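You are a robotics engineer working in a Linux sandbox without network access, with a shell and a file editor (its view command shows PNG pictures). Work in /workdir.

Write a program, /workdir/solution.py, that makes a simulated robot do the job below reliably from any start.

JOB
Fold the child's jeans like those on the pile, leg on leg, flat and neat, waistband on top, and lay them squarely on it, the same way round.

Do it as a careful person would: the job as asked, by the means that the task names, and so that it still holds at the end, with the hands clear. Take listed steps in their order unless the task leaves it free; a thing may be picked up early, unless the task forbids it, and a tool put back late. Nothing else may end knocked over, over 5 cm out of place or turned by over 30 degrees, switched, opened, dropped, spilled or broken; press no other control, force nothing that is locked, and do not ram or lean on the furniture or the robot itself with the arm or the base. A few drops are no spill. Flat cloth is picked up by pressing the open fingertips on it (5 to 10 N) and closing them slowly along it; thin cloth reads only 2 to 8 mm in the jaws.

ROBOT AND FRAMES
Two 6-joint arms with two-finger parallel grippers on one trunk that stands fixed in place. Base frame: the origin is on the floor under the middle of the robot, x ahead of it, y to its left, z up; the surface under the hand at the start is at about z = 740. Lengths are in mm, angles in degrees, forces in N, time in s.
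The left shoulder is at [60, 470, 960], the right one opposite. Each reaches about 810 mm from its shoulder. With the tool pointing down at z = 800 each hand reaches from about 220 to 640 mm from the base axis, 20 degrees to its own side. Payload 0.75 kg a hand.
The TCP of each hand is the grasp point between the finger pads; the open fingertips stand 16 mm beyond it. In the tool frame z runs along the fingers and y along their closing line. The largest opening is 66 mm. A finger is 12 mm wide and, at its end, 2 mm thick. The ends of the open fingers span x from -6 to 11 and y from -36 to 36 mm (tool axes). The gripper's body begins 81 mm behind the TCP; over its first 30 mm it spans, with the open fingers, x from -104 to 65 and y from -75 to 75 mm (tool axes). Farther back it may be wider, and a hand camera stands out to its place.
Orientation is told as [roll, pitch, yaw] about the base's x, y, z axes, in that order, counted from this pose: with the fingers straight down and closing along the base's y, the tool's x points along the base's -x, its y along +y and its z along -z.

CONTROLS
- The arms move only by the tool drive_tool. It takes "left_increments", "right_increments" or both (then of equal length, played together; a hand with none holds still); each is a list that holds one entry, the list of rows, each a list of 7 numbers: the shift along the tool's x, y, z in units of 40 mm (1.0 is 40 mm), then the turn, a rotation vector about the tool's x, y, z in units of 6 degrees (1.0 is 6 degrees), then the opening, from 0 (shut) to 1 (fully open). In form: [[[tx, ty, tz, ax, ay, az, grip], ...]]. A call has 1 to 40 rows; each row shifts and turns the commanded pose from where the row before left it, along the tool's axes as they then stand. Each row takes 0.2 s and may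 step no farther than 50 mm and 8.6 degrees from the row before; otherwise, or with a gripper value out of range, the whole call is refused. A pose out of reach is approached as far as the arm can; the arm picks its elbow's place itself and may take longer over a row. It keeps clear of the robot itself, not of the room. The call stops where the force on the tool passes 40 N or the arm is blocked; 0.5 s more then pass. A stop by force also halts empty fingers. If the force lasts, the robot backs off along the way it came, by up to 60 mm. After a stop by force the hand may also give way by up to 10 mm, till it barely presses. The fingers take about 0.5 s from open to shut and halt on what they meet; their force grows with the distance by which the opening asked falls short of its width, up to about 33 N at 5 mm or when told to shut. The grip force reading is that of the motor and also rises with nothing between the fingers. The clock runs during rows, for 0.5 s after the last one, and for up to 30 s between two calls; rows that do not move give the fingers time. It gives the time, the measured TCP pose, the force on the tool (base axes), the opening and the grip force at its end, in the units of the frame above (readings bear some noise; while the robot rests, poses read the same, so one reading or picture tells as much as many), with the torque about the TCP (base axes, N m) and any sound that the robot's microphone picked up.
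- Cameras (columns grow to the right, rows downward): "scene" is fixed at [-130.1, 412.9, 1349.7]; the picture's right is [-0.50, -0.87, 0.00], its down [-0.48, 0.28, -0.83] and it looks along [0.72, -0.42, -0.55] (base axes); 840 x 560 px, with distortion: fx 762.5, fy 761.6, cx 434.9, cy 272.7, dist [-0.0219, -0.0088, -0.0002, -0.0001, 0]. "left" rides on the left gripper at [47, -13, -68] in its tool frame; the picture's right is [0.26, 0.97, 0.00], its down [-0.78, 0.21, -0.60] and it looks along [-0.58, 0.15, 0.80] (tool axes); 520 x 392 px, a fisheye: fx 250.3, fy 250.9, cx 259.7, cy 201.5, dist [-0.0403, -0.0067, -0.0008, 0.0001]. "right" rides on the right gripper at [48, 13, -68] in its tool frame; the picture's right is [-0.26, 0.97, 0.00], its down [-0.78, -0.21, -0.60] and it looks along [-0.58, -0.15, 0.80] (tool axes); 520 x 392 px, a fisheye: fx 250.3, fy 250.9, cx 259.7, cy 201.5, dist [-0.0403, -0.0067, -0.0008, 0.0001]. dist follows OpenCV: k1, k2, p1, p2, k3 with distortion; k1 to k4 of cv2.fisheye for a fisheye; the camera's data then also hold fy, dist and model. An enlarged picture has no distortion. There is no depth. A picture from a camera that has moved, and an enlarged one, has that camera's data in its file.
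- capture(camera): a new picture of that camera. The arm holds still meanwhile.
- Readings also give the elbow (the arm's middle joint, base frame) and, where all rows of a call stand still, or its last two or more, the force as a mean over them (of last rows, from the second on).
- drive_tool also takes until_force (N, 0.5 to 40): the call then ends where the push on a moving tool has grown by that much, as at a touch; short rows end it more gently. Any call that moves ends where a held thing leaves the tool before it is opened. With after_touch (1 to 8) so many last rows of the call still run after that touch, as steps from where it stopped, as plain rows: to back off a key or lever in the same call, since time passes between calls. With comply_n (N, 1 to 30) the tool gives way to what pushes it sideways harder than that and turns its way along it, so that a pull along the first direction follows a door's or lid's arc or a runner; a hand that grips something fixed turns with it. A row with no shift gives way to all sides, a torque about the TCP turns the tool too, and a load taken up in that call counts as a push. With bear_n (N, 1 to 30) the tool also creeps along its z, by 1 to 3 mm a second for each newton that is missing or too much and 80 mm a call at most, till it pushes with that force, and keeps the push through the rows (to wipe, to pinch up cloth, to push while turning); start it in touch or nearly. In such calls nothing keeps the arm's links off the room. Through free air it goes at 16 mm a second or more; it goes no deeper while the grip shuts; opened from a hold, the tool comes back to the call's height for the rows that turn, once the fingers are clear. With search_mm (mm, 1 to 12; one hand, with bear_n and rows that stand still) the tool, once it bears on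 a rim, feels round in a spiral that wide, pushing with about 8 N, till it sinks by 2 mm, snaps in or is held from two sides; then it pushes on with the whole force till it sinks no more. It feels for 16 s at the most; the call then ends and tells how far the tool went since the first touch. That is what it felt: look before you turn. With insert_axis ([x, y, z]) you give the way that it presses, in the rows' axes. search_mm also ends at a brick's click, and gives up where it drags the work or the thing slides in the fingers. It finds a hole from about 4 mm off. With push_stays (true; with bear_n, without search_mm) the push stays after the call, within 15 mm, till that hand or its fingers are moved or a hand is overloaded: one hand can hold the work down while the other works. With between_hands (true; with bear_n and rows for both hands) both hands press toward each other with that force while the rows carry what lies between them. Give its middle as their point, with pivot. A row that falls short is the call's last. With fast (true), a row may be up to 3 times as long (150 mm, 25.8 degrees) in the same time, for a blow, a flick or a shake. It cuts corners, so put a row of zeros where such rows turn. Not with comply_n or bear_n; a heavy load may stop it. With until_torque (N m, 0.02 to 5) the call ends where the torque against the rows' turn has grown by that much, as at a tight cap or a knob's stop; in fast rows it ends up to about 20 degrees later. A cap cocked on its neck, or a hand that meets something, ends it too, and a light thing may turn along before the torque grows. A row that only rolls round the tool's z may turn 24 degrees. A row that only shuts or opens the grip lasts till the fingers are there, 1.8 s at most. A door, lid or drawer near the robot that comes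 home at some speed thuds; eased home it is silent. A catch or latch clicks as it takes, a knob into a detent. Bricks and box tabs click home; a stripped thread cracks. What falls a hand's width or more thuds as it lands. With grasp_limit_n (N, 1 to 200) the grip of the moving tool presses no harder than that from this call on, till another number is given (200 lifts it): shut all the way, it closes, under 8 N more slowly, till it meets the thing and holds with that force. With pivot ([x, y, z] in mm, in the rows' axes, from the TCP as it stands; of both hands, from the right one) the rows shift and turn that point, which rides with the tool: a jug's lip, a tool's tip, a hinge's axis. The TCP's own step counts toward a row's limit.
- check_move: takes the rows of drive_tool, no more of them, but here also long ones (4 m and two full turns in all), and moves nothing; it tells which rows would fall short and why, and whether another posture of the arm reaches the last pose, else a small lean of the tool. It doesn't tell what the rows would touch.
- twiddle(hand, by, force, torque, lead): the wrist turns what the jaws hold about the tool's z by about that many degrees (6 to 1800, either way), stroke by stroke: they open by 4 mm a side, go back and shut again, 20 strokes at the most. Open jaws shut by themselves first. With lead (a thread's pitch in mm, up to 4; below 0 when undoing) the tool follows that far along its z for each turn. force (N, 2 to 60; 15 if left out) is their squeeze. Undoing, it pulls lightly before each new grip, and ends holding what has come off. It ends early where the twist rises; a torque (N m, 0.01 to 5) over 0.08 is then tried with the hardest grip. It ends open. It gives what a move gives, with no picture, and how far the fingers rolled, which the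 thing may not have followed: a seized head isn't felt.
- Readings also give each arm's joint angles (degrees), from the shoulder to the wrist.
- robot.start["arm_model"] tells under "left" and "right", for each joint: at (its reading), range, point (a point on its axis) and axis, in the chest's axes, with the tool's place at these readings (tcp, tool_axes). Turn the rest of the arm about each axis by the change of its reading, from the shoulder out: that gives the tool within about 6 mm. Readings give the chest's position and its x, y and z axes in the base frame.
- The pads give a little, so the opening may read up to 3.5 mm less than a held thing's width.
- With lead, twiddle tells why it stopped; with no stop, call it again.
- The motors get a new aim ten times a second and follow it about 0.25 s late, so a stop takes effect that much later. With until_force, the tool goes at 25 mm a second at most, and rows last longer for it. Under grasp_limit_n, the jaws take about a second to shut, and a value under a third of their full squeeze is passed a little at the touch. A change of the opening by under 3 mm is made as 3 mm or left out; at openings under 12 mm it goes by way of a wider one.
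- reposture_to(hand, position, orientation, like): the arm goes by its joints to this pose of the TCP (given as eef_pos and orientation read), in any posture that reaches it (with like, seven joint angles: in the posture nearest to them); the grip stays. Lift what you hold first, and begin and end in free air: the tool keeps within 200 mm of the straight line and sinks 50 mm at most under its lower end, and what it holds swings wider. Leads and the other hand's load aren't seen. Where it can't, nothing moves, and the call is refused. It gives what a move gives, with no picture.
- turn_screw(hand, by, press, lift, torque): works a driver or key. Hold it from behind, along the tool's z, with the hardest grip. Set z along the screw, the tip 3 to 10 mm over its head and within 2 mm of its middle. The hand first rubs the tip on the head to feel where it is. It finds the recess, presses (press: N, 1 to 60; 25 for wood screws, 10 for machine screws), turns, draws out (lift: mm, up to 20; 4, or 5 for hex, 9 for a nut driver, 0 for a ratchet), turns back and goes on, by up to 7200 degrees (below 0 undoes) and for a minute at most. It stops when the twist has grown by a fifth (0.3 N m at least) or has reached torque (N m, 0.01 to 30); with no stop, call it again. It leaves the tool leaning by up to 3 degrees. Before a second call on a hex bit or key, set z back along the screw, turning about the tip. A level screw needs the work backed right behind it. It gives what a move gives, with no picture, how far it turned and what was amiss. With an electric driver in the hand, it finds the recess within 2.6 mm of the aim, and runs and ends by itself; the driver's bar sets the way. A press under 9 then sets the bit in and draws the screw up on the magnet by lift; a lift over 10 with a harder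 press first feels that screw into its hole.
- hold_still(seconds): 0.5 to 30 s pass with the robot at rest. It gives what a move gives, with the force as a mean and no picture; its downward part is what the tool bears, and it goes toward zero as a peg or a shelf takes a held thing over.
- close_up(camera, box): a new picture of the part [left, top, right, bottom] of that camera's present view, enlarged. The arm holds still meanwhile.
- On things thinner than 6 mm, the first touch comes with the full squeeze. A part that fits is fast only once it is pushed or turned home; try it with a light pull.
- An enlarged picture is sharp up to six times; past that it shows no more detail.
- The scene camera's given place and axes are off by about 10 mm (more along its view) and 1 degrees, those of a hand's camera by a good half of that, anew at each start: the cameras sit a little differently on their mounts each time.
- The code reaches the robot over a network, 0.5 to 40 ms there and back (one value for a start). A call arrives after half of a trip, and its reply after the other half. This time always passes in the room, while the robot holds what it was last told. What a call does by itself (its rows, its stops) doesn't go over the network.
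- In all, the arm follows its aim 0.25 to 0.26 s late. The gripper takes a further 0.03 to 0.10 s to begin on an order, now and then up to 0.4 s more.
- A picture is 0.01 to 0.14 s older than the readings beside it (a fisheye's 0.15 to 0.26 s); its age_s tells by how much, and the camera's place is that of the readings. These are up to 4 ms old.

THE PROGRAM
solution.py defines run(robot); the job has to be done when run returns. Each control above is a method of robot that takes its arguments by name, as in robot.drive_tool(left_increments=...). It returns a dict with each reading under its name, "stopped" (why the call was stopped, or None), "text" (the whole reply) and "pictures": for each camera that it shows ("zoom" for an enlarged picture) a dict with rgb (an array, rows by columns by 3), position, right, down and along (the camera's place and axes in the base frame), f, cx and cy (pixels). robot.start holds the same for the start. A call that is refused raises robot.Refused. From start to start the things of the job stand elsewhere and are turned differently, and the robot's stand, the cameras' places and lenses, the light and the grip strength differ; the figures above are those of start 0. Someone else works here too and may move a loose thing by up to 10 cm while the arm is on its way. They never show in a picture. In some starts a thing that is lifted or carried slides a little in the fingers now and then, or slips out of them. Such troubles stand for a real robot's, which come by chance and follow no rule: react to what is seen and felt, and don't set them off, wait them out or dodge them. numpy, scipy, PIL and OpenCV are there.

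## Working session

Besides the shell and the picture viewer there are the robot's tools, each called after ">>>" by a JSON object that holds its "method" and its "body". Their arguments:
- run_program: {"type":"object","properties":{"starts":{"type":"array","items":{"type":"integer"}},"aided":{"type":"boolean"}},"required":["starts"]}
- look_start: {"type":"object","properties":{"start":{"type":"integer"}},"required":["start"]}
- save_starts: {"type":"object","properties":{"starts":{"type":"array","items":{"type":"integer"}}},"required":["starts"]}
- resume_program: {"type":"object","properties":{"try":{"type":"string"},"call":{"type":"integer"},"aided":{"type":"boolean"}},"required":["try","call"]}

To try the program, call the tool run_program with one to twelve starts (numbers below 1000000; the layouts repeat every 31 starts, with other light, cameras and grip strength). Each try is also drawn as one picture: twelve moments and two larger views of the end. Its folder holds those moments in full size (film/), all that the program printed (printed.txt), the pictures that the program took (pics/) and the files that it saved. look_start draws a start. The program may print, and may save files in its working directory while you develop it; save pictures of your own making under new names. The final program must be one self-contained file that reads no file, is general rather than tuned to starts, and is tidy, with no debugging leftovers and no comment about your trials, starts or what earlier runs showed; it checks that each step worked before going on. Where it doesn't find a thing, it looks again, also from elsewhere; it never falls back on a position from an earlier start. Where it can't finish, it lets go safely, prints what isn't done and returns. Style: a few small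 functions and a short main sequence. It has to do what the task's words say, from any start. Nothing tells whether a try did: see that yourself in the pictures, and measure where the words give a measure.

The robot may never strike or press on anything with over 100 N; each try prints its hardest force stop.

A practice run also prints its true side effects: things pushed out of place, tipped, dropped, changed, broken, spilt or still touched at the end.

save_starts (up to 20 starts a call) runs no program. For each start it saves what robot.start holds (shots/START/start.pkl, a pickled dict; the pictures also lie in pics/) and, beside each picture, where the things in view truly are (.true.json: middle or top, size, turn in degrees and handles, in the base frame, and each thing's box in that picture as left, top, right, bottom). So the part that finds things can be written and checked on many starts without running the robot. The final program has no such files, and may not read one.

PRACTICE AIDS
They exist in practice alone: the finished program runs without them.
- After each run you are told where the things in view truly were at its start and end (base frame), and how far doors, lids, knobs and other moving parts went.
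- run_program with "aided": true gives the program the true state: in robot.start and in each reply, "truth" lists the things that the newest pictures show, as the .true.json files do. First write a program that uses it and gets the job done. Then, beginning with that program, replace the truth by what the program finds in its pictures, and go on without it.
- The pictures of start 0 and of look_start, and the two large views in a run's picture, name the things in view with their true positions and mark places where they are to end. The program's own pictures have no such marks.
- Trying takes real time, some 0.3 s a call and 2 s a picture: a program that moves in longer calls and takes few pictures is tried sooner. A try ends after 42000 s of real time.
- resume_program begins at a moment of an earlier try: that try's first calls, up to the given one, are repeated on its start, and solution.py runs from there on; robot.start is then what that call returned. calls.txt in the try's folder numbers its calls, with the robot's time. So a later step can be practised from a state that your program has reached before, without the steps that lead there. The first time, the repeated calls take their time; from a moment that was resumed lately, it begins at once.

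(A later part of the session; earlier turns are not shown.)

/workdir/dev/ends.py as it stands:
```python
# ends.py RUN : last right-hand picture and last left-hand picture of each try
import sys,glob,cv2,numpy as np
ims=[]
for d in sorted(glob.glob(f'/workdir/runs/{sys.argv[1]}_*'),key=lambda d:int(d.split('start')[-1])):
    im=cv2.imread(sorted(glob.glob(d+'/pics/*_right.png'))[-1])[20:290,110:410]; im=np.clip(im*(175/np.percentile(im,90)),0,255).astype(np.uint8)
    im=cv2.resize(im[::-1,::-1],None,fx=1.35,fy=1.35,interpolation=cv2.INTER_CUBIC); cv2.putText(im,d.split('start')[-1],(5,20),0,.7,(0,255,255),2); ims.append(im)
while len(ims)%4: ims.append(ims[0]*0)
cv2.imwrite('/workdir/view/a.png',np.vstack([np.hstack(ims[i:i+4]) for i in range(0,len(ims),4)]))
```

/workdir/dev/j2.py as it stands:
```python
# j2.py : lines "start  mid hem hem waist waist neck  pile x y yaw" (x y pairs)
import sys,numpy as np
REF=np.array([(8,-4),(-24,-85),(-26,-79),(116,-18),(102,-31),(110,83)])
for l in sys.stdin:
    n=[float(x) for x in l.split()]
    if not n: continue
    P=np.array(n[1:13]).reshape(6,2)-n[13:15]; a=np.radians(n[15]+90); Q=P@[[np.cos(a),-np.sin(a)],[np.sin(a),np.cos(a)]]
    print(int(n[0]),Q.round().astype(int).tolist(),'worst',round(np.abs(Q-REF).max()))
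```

>>> {"method": "run_program", "body": {"starts": [2024,2025,2026,2027,2028,2029,2030,2031,2032,2033,2034,2035]}}

```text
start 2024: the program ran to its end; ended at 158 s after 119 calls; force stops 0; side effects: none; picture: runs/029_start2024/film.png
truly, at the start (base frame, mm): small jeans middle [418.0, 76.0, 745.0], its own corners (two of the hem, then the upper outer ends) [[245.0, -251.0, 749.0], [618.0, -237.0, 749.0], [532.0, 404.0, 748.0], [282.0, 394.0, 751.0]], the middle of its top edge [406.0, 400.0, 742.0], 100% lying open; folded jeans middle [400.0, -358.0, 779.0], turned -110.0 degrees; folded jeans middle [394.0, -365.0, 753.0], turned -112.0 degrees
truly, at the end (base frame, mm): small jeans middle [402.0, -365.0, 806.0], its own corners (two of the hem, then the upper outer ends) [[350.0, -441.0, 817.0], [348.0, -426.0, 797.0], [496.0, -407.0, 821.0], [478.0, -430.0, 832.0]], the middle of its top edge [524.0, -324.0, 823.0], 25% lying open; folded jeans middle [400.0, -358.0, 779.0], turned -110.0 degrees; folded jeans middle [394.0, -365.0, 753.0], turned -112.0 degrees
Done

start 2025: the program ran to its end; ended at 151 s after 114 calls; force stops 0; side effects: none; picture: runs/029_start2025/film.png
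truly, at the start (base frame, mm): small jeans middle [461.0, 131.0, 744.0], its own corners (two of the hem, then the upper outer ends) [[303.0, -204.0, 749.0], [677.0, -171.0, 749.0], [559.0, 466.0, 748.0], [309.0, 443.0, 751.0]], the middle of its top edge [432.0, 455.0, 742.0], 100% lying open; folded jeans middle [502.0, -327.0, 779.0], turned -96.0 degrees; folded jeans middle [498.0, -333.0, 753.0], turned -99.0 degrees
truly, at the end (base frame, mm): small jeans middle [508.0, -332.0, 806.0], its own corners (two of the hem, then the upper outer ends) [[467.0, -408.0, 820.0], [457.0, -401.0, 800.0], [612.0, -368.0, 823.0], [600.0, -370.0, 836.0]], the middle of its top edge [622.0, -254.0, 812.0], 24% lying open; folded jeans middle [502.0, -327.0, 779.0], turned -96.0 degrees; folded jeans middle [498.0, -333.0, 753.0], turned -99.0 degrees; soap bar middle [812.0, -460.0, 754.0], turned -88.0 degrees
Done

start 2026: the program ran to its end; ended at 152 s after 116 calls; force stops 0; side effects: none; picture: runs/029_start2026/film.png
truly, at the start (base frame, mm): small jeans middle [516.0, 76.0, 744.0], its own corners (two of the hem, then the upper outer ends) [[307.0, -230.0, 749.0], [681.0, -256.0, 749.0], [665.0, 391.0, 748.0], [414.0, 408.0, 751.0]], the middle of its top edge [538.0, 400.0, 742.0], 100% lying open
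truly, at the end (base frame, mm): small jeans middle [479.0, -392.0, 806.0], its own corners (two of the hem, then the upper outer ends) [[436.0, -475.0, 817.0], [433.0, -465.0, 797.0], [586.0, -413.0, 824.0], [574.0, -423.0, 840.0]], the middle of its top edge [587.0, -308.0, 816.0], 24% lying open; folded jeans middle [465.0, -392.0, 779.0], turned -92.0 degrees; folded jeans middle [461.0, -397.0, 753.0], turned -94.0 degrees
Done

start 2027: the program ran to its end; ended at 159 s after 117 calls; force stops 0; side effects: none; picture: runs/029_start2027/film.png
truly, at the start (base frame, mm): small jeans middle [408.0, 134.0, 744.0], its own corners (two of the hem, then the upper outer ends) [[180.0, -159.0, 749.0], [553.0, -207.0, 749.0], [576.0, 439.0, 748.0], [327.0, 471.0, 751.0]], the middle of its top edge [449.0, 456.0, 742.0], 100% lying open; folded jeans middle [478.0, -403.0, 779.0], turned -68.0 degrees
truly, at the end (base frame, mm): small jeans middle [484.0, -403.0, 806.0], its own corners (two of the hem, then the upper outer ends) [[494.0, -497.0, 818.0], [492.0, -489.0, 797.0], [587.0, -369.0, 824.0], [579.0, -390.0, 836.0]], the middle of its top edge [541.0, -282.0, 817.0], 25% lying open; folded jeans middle [478.0, -403.0, 779.0], turned -68.0 degrees; folded jeans middle [473.0, -412.0, 753.0], turned -71.0 degrees; soap bar middle [762.0, -510.0, 754.0], turned -88.0 degrees
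Done

start 2028: the program ran to its end; ended at 152 s after 115 calls; force stops 0; side effects: none; picture: runs/029_start2028/film.png
truly, at the start (base frame, mm): small jeans middle [499.0, 120.0, 744.0], its own corners (two of the hem, then the upper outer ends) [[322.0, -205.0, 749.0], [697.0, -193.0, 749.0], [616.0, 448.0, 748.0], [365.0, 440.0, 751.0]], the middle of its top edge [489.0, 445.0, 742.0], 100% lying open
truly, at the end (base frame, mm): small jeans middle [586.0, -379.0, 806.0], its own corners (two of the hem, then the upper outer ends) [[568.0, -466.0, 818.0], [560.0, -447.0, 803.0], [693.0, -382.0, 821.0], [687.0, -399.0, 839.0]], the middle of its top edge [683.0, -284.0, 821.0], 25% lying open; folded jeans middle [577.0, -377.0, 779.0], turned -84.0 degrees; folded jeans middle [569.0, -381.0, 753.0], turned -86.0 degrees; soap bar middle [862.0, -510.0, 754.0], turned -88.0 degrees
Done

start 2029: the program ran to its end; ended at 155 s after 118 calls; force stops 0; side effects: none; picture: runs/029_start2029/film.png
truly, at the start (base frame, mm): small jeans middle [505.0, 129.0, 744.0], its own corners (two of the hem, then the upper outer ends) [[341.0, -203.0, 749.0], [715.0, -176.0, 749.0], [609.0, 462.0, 748.0], [358.0, 443.0, 751.0]], the middle of its top edge [482.0, 453.0, 742.0], 100% lying open
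truly, at the end (base frame, mm): small jeans middle [501.0, -411.0, 806.0], its own corners (two of the hem, then the upper outer ends) [[427.0, -473.0, 824.0], [436.0, -466.0, 799.0], [600.0, -466.0, 824.0], [576.0, -481.0, 835.0]], the middle of its top edge [628.0, -387.0, 824.0], 25% lying open; folded jeans middle [496.0, -405.0, 779.0], turned -118.0 degrees; folded jeans middle [489.0, -410.0, 753.0], turned -120.0 degrees
Done

start 2030: the program ran to its end; ended at 180 s after 135 calls; force stops 0; side effects: none; picture: runs/029_start2030/film.png
truly, at the start (base frame, mm): small jeans middle [555.0, 94.0, 744.0], its own corners (two of the hem, then the upper outer ends) [[332.0, -202.0, 749.0], [705.0, -245.0, 749.0], [718.0, 402.0, 748.0], [468.0, 430.0, 751.0]], the middle of its top edge [591.0, 417.0, 742.0], 100% lying open; folded jeans middle [557.0, -367.0, 779.0], turned -100.0 degrees
truly, at the end (base frame, mm): small jeans middle [572.0, -367.0, 806.0], its own corners (two of the hem, then the upper outer ends) [[549.0, -455.0, 812.0], [536.0, -424.0, 801.0], [688.0, -402.0, 830.0], [675.0, -410.0, 847.0]], the middle of its top edge [697.0, -307.0, 819.0], 25% lying open; folded jeans middle [557.0, -367.0, 779.0], turned -100.0 degrees; folded jeans middle [552.0, -376.0, 753.0], turned -102.0 degrees; soap bar middle [862.0, -510.0, 754.0], turned -88.0 degrees
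Not done: the jeans stand 22 mm over the pile's edge

start 2031: the program ran to its end; ended at 154 s after 117 calls; force stops 0; side effects: none; picture: runs/029_start2031/film.png
truly, at the start (base frame, mm): small jeans middle [410.0, 99.0, 744.0], its own corners (two of the hem, then the upper outer ends) [[281.0, -248.0, 749.0], [651.0, -183.0, 749.0], [480.0, 441.0, 748.0], [232.0, 396.0, 751.0]], the middle of its top edge [354.0, 419.0, 742.0], 100% lying open; folded jeans middle [479.0, -337.0, 779.0], turned -91.0 degrees; folded jeans middle [476.0, -341.0, 753.0], turned -94.0 degrees
truly, at the end (base frame, mm): small jeans middle [489.0, -339.0, 806.0], its own corners (two of the hem, then the upper outer ends) [[458.0, -424.0, 821.0], [452.0, -419.0, 800.0], [596.0, -358.0, 823.0], [582.0, -370.0, 836.0]], the middle of its top edge [594.0, -254.0, 817.0], 24% lying open; folded jeans middle [479.0, -337.0, 779.0], turned -91.0 degrees; folded jeans middle [476.0, -341.0, 753.0], turned -94.0 degrees; soap bar middle [762.0, -510.0, 754.0], turned -88.0 degrees
Done

start 2032: the program ran to its end; ended at 154 s after 114 calls; force stops 0; side effects: none; picture: runs/029_start2032/film.png
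truly, at the start (base frame, mm): small jeans middle [452.0, 111.0, 744.0], its own corners (two of the hem, then the upper outer ends) [[264.0, -208.0, 749.0], [639.0, -209.0, 749.0], [580.0, 435.0, 748.0], [329.0, 435.0, 751.0]], the middle of its top edge [453.0, 436.0, 742.0], 100% lying open; pitcher middle [803.0, 510.0, 825.0], turned -99.0 degrees
truly, at the end (base frame, mm): small jeans middle [541.0, -406.0, 806.0], its own corners (two of the hem, then the upper outer ends) [[495.0, -472.0, 819.0], [488.0, -469.0, 804.0], [642.0, -460.0, 826.0], [626.0, -460.0, 843.0]], the middle of its top edge [669.0, -354.0, 814.0], 24% lying open; folded jeans middle [538.0, -404.0, 779.0], turned -105.0 degrees; folded jeans middle [533.0, -411.0, 753.0], turned -107.0 degrees; soap bar middle [812.0, -510.0, 754.0], turned -88.0 degrees
Done

start 2033: the program ran to its end; ended at 155 s after 115 calls; force stops 0; side effects: none; picture: runs/029_start2033/film.png
truly, at the start (base frame, mm): small jeans middle [414.0, 101.0, 744.0], its own corners (two of the hem, then the upper outer ends) [[188.0, -193.0, 749.0], [560.0, -239.0, 749.0], [580.0, 407.0, 748.0], [331.0, 438.0, 751.0]], the middle of its top edge [454.0, 424.0, 742.0], 100% lying open
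truly, at the end (base frame, mm): small jeans middle [513.0, -400.0, 806.0], its own corners (two of the hem, then the upper outer ends) [[511.0, -491.0, 816.0], [513.0, -494.0, 801.0], [617.0, -379.0, 824.0], [601.0, -388.0, 838.0]], the middle of its top edge [563.0, -278.0, 815.0], 24% lying open; folded jeans middle [500.0, -401.0, 779.0], turned -62.0 degrees; folded jeans middle [496.0, -410.0, 753.0], turned -64.0 degrees; soap bar middle [762.0, -510.0, 754.0], turned -88.0 degrees
Done

start 2034: the program ran to its end; ended at 153 s after 116 calls; force stops 0; side effects: none; picture: runs/029_start2034/film.png
truly, at the start (base frame, mm): small jeans middle [439.0, 87.0, 744.0], its own corners (two of the hem, then the upper outer ends) [[245.0, -228.0, 749.0], [620.0, -236.0, 749.0], [573.0, 409.0, 748.0], [322.0, 414.0, 751.0]], the middle of its top edge [446.0, 412.0, 742.0], 100% lying open
truly, at the end (base frame, mm): small jeans middle [455.0, -382.0, 806.0], its own corners (two of the hem, then the upper outer ends) [[440.0, -471.0, 819.0], [437.0, -463.0, 796.0], [563.0, -384.0, 826.0], [548.0, -399.0, 840.0]], the middle of its top edge [545.0, -283.0, 817.0], 24% lying open; folded jeans middle [444.0, -378.0, 779.0], turned -82.0 degrees; folded jeans middle [436.0, -383.0, 753.0], turned -85.0 degrees; soap bar middle [762.0, -510.0, 754.0], turned -88.0 degrees
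Done

start 2035: the program ran to its end; ended at 153 s after 114 calls; force stops 0; side effects: none; picture: runs/029_start2035/film.png
truly, at the start (base frame, mm): small jeans middle [489.0, 148.0, 744.0], its own corners (two of the hem, then the upper outer ends) [[332.0, -187.0, 749.0], [706.0, -153.0, 749.0], [586.0, 483.0, 748.0], [336.0, 459.0, 751.0]], the middle of its top edge [459.0, 472.0, 742.0], 100% lying open; folded jeans middle [458.0, -352.0, 779.0], turned -78.0 degrees
truly, at the end (base frame, mm): small jeans middle [471.0, -350.0, 806.0], its own corners (two of the hem, then the upper outer ends) [[451.0, -426.0, 816.0], [447.0, -431.0, 803.0], [581.0, -363.0, 826.0], [566.0, -361.0, 841.0]], the middle of its top edge [559.0, -247.0, 815.0], 23% lying open; folded jeans middle [458.0, -352.0, 779.0], turned -78.0 degrees; folded jeans middle [450.0, -360.0, 753.0], turned -80.0 degrees; soap bar middle [812.0, -460.0, 754.0], turned -88.0 degrees
Done
```

```bash
cd /workdir; cmp solution.py dev/solution_029.py && echo same; cd dev; python3 j2.py <<'E'
2024 402 -365 350 -441 348 -426 496 -407 478 -430 524 -324 400 -358 -110
2025 508 -332 467 -408 457 -401 612 -368 600 -370 622 -254 502 -327 -96
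2026 479 -392 436 -475 433 -465 586 -413 574 -423 587 -308 465 -392 -92
2027 484 -403 494 -497 492 -489 587 -369 579 -390 541 -282 478 -403 -68
2028 586 -379 568 -466 560 -447 693 -382 687 -399 683 -284 577 -377 -84
2029 501 -411 427 -473 436 -466 600 -466 576 -481 628 -387 496 -405 -118
2030 572 -367 549 -455 536 -424 688 -402 675 -410 697 -307 557 -367 -100
2031 489 -339 458 -424 452 -419 596 -358 582 -370 594 -254 479 -337 -91
2032 541 -406 495 -472 488 -469 642 -460 626 -460 669 -354 538 -404 -105
2033 513 -400 511 -491 513 -494 617 -379 601 -388 563 -278 500 -401 -62
2034 455 -382 440 -471 437 -463 563 -384 548 -399 545 -283 444 -378 -82
2035 471 -350 451 -426 447 -431 581 -363 566 -361 559 -247 458 -352 -78
E
python3 ends.py 029
```

```text
same
2024 [[4, -6], [-19, -95], [-26, -82], [107, -13], [98, -41], [105, 74]] worst 10
2025 [[6, -4], [-26, -84], [-37, -78], [114, -29], [102, -33], [112, 85]] worst 11
2026 [[14, 0], [-26, -84], [-29, -74], [122, -17], [110, -27], [119, 88]] worst 9
2027 [[6, -2], [-20, -93], [-19, -85], [114, -9], [99, -26], [104, 89]] worst 9
2028 [[9, -3], [-18, -88], [-24, -68], [115, -17], [107, -33], [115, 81]] worst 11
2029 [[7, -3], [-29, -92], [-24, -82], [120, -5], [106, -30], [108, 78]] worst 13
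2030 [[15, 3], [7, -88], [-11, -60], [135, -12], [124, -22], [127, 83]] worst 31
2031 [[10, -2], [-19, -87], [-26, -82], [117, -19], [104, -31], [114, 85]] worst 5
2032 [[3, -1], [-24, -77], [-31, -76], [115, -27], [99, -31], [114, 82]] worst 9
2033 [[12, -5], [-33, -85], [-32, -88], [114, -36], [95, -36], [113, 79]] worst 18
2034 [[10, -5], [-17, -92], [-19, -83], [117, -23], [100, -35], [113, 80]] worst 7
2035 [[13, -1], [-22, -71], [-27, -75], [118, -36], [104, -31], [121, 82]] worst 18
```

View /workdir/view/a.png

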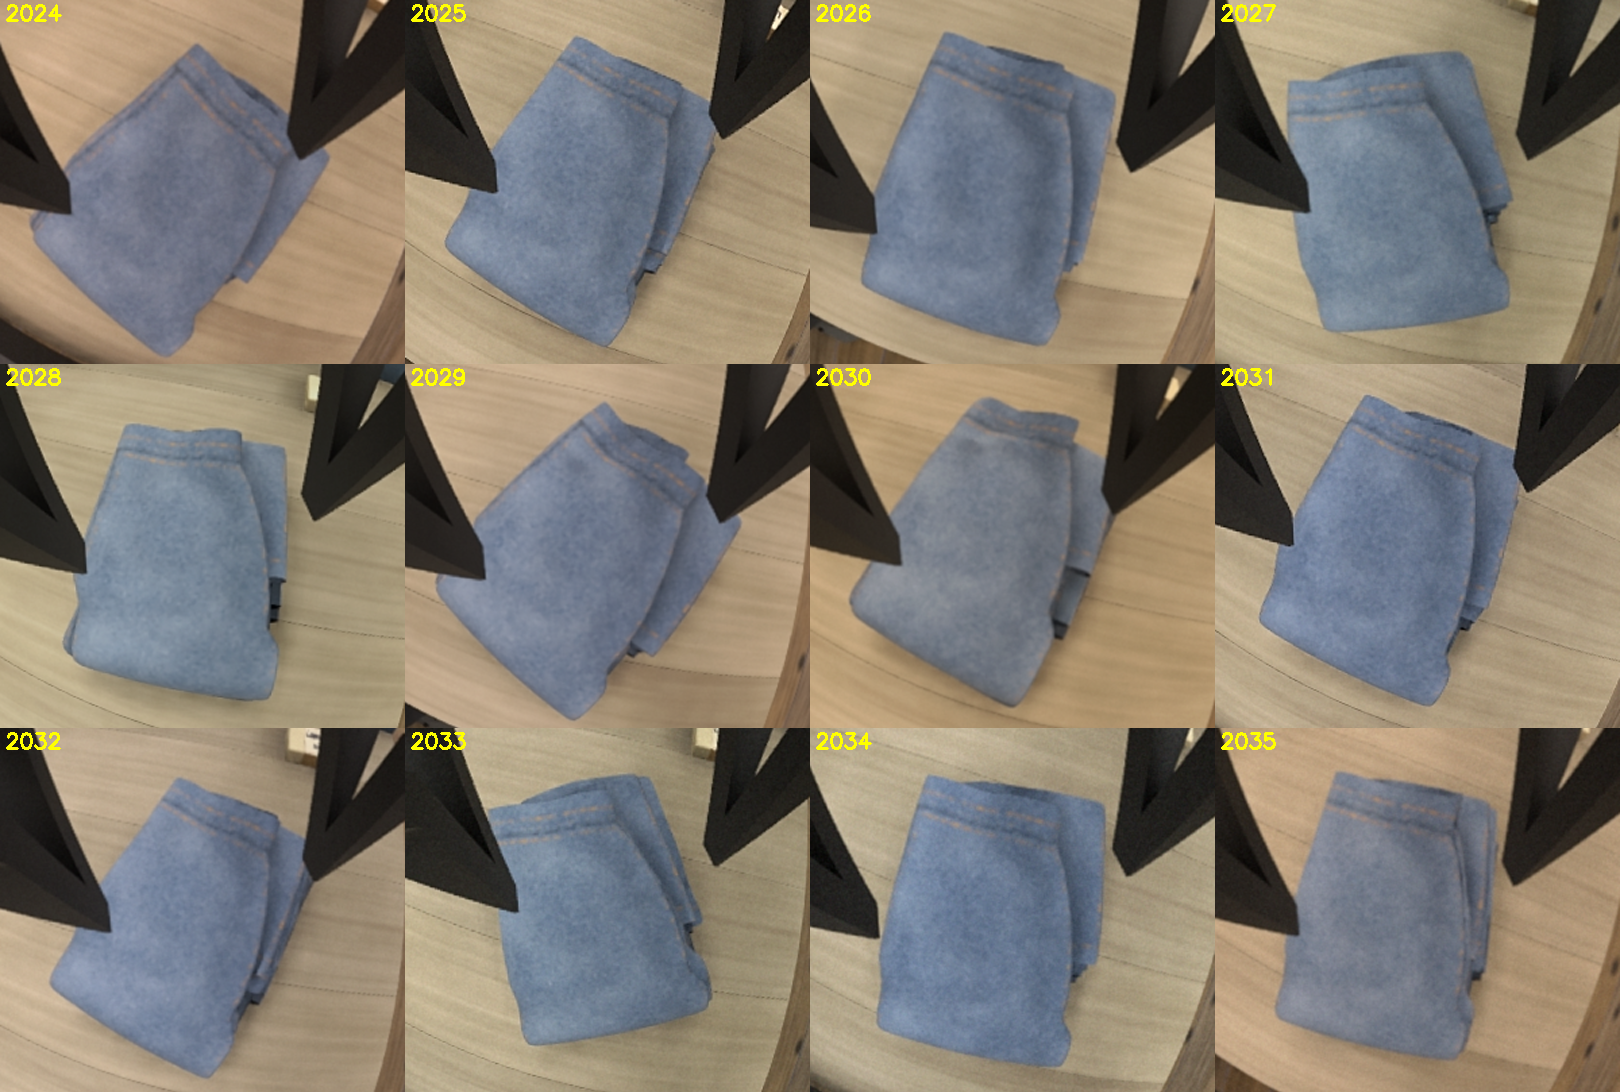

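View /workdir/runs/029_start2030/film.png

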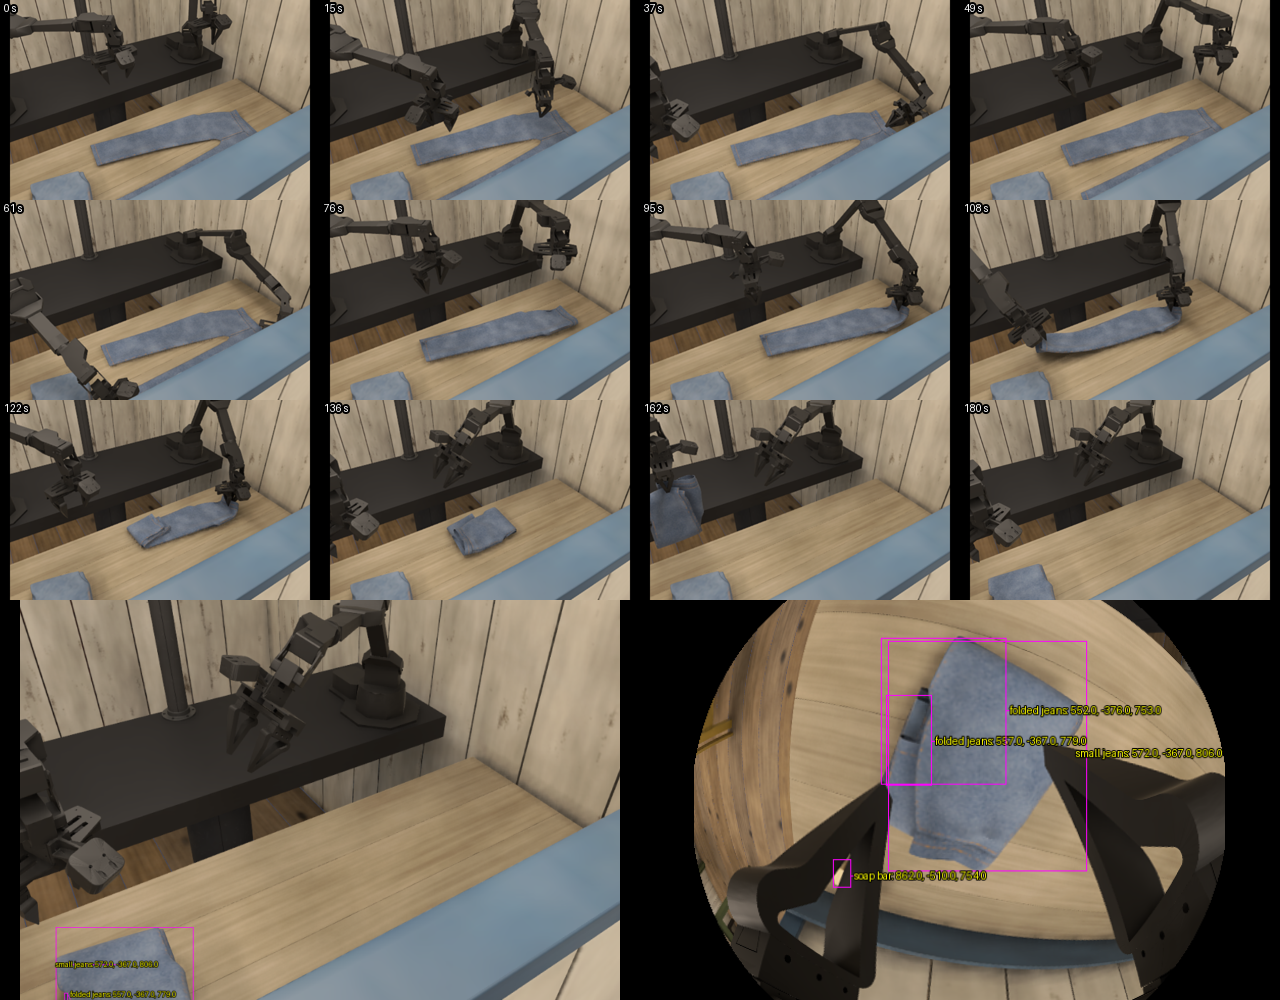

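```bash
cd /workdir; cat runs/029_start2030/calls.txt | cut -c1-170 | sed -n 40,140p; ls runs/029_start2030/pics | grep png | tr '\n' ' '; ls runs/029_start2030/film
```

```text
40 49.4 s capture
41 49.5 s capture
42 51.5 s drive_tool
43 51.5 s capture
44 51.6 s capture
45 55.2 s drive_tool
46 55.3 s capture
47 55.4 s capture
48 56.4 s drive_tool
49 57.1 s drive_tool
50 57.9 s drive_tool
51 58.6 s drive_tool
52 59.4 s drive_tool
53 60.1 s drive_tool
54 60.9 s drive_tool
55 63.7 s drive_tool
56 69.3 s drive_tool
57 70.2 s drive_tool
58 71.4 s drive_tool
59 72.8 s drive_tool
60 76.3 s drive_tool
61 76.4 s capture
62 76.5 s capture
63 78.5 s drive_tool
64 78.5 s capture
65 78.6 s capture
66 81.9 s drive_tool
67 82.0 s capture
68 82.7 s drive_tool
69 83.5 s drive_tool
70 84.2 s drive_tool
71 85.0 s drive_tool
72 86.8 s drive_tool
73 87.9 s drive_tool
74 91.1 s drive_tool
75 92.8 s drive_tool
76 92.9 s capture
77 94.9 s drive_tool
78 94.9 s capture
79 99.0 s drive_tool
80 99.1 s capture
81 100.1 s drive_tool
82 100.8 s drive_tool
83 101.6 s drive_tool
84 103.3 s drive_tool
85 104.5 s drive_tool
86 107.9 s drive_tool
87 110.2 s drive_tool
88 111.0 s drive_tool
89 112.2 s drive_tool
90 113.5 s drive_tool
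91 115.3 s drive_tool
92 117.2 s drive_tool
93 117.3 s capture
94 119.3 s drive_tool
95 119.3 s capture
96 121.7 s drive_tool
97 125.9 s drive_tool
98 126.7 s drive_tool
99 127.8 s drive_tool
100 129.2 s drive_tool
101 130.7 s drive_tool
102 130.8 s capture
103 132.8 s drive_tool
104 132.8 s capture
105 136.5 s drive_tool
106 136.5 s capture
107 139.2 s drive_tool
108 141.9 s drive_tool
109 142.0 s capture
110 144.0 s drive_tool
111 144.0 s capture
112 145.2 s drive_tool
113 145.2 s capture
114 149.2 s drive_tool
115 149.3 s capture
116 150.5 s drive_tool
117 151.2 s drive_tool
118 152.0 s drive_tool
119 154.3 s drive_tool
120 156.2 s drive_tool
121 156.2 s capture
122 161.5 s drive_tool
123 162.5 s drive_tool
124 162.5 s capture
125 164.4 s drive_tool
126 165.5 s drive_tool
127 168.9 s drive_tool
128 169.7 s drive_tool
129 170.9 s drive_tool
130 173.3 s drive_tool
131 174.2 s drive_tool
132 177.6 s drive_tool
133 177.7 s capture
134 179.7 s drive_tool
135 179.7 s capture
000_left.png 000_right.png 000_scene.png 001_left.png 002_right.png 004_left.png 005_right.png 008_left.png 009_right.png 011_left.png 012_right.png 014_left.png 015_right.png 018_left.png 019_right.png 021_left.png 022_right.png 025_right.png 027_right.png 030_left.png 042_right.png 044_right.png 047_left.png 048_right.png 050_left.png 051_right.png 054_left.png 055_right.png 072_left.png 073_right.png 075_left.png 076_right.png 079_left.png 089_right.png 092_right.png 094_right.png 110_right.png 112_right.png 121_right.png 123_right.png 126_left.png 129_right.png 132_right.png 134_left.png 136_right.png 143_left.png 147_left.png 157_right.png 159_right.png 00_0s.png
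01_15s.png
02_37s.png
03_49s.png
04_61s.png
05_76s.png
06_95s.png
07_108s.png
08_122s.png
09_136s.png
10_162s.png
11_180s.png
```

```bash
cd /workdir; cat > dev/rawu.py <<'E'
# rawu.py DIR from to cols W: raw pictures of an unaided try
import sys,glob,cv2,numpy as np,os
d,a,b,cols,W=sys.argv[1],*map(int,sys.argv[2:6]); ims=[]
for f in sorted(glob.glob(f'/workdir/runs/{d}/pics/*.png')):
    n=os.path.basename(f)
    if a<=int(n[:3])<=b and 'scene' not in n:
        im=cv2.imread(f); im=np.clip(im*(185/np.percentile(im,92)),0,255).astype(np.uint8); im=cv2.resize(im,(W,W*392//520),interpolation=cv2.INTER_CUBIC); cv2.putText(im,n[:-4],(5,20),0,.6,(0,255,255),2); ims.append(im)
while len(ims)%cols: ims.append(ims[0]*0)
cv2.imwrite('/workdir/view/a.png',np.vstack([np.hstack(ims[i:i+cols]) for i in range(0,len(ims),cols)]))
E
python3 dev/rawu.py 029_start2030 72 160 4 480; cat runs/029_start2030/pics/110_right.json | head -c 1500
```

```text
{"position": [253.4, -30.3, 1049.7], "right": [-0.3729, 0.9273, -0.0329], "down": [0.5865, 0.263, 0.7661], "along": [0.719, 0.2664, -0.6419], "f": 250.3, "cx": 259.7, "cy": 201.5, "fy": 250.9, "dist": [-0.0403, -0.0067, -0.0008, 0.0001], "model": "fisheye", "age_s": 0.151}
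```

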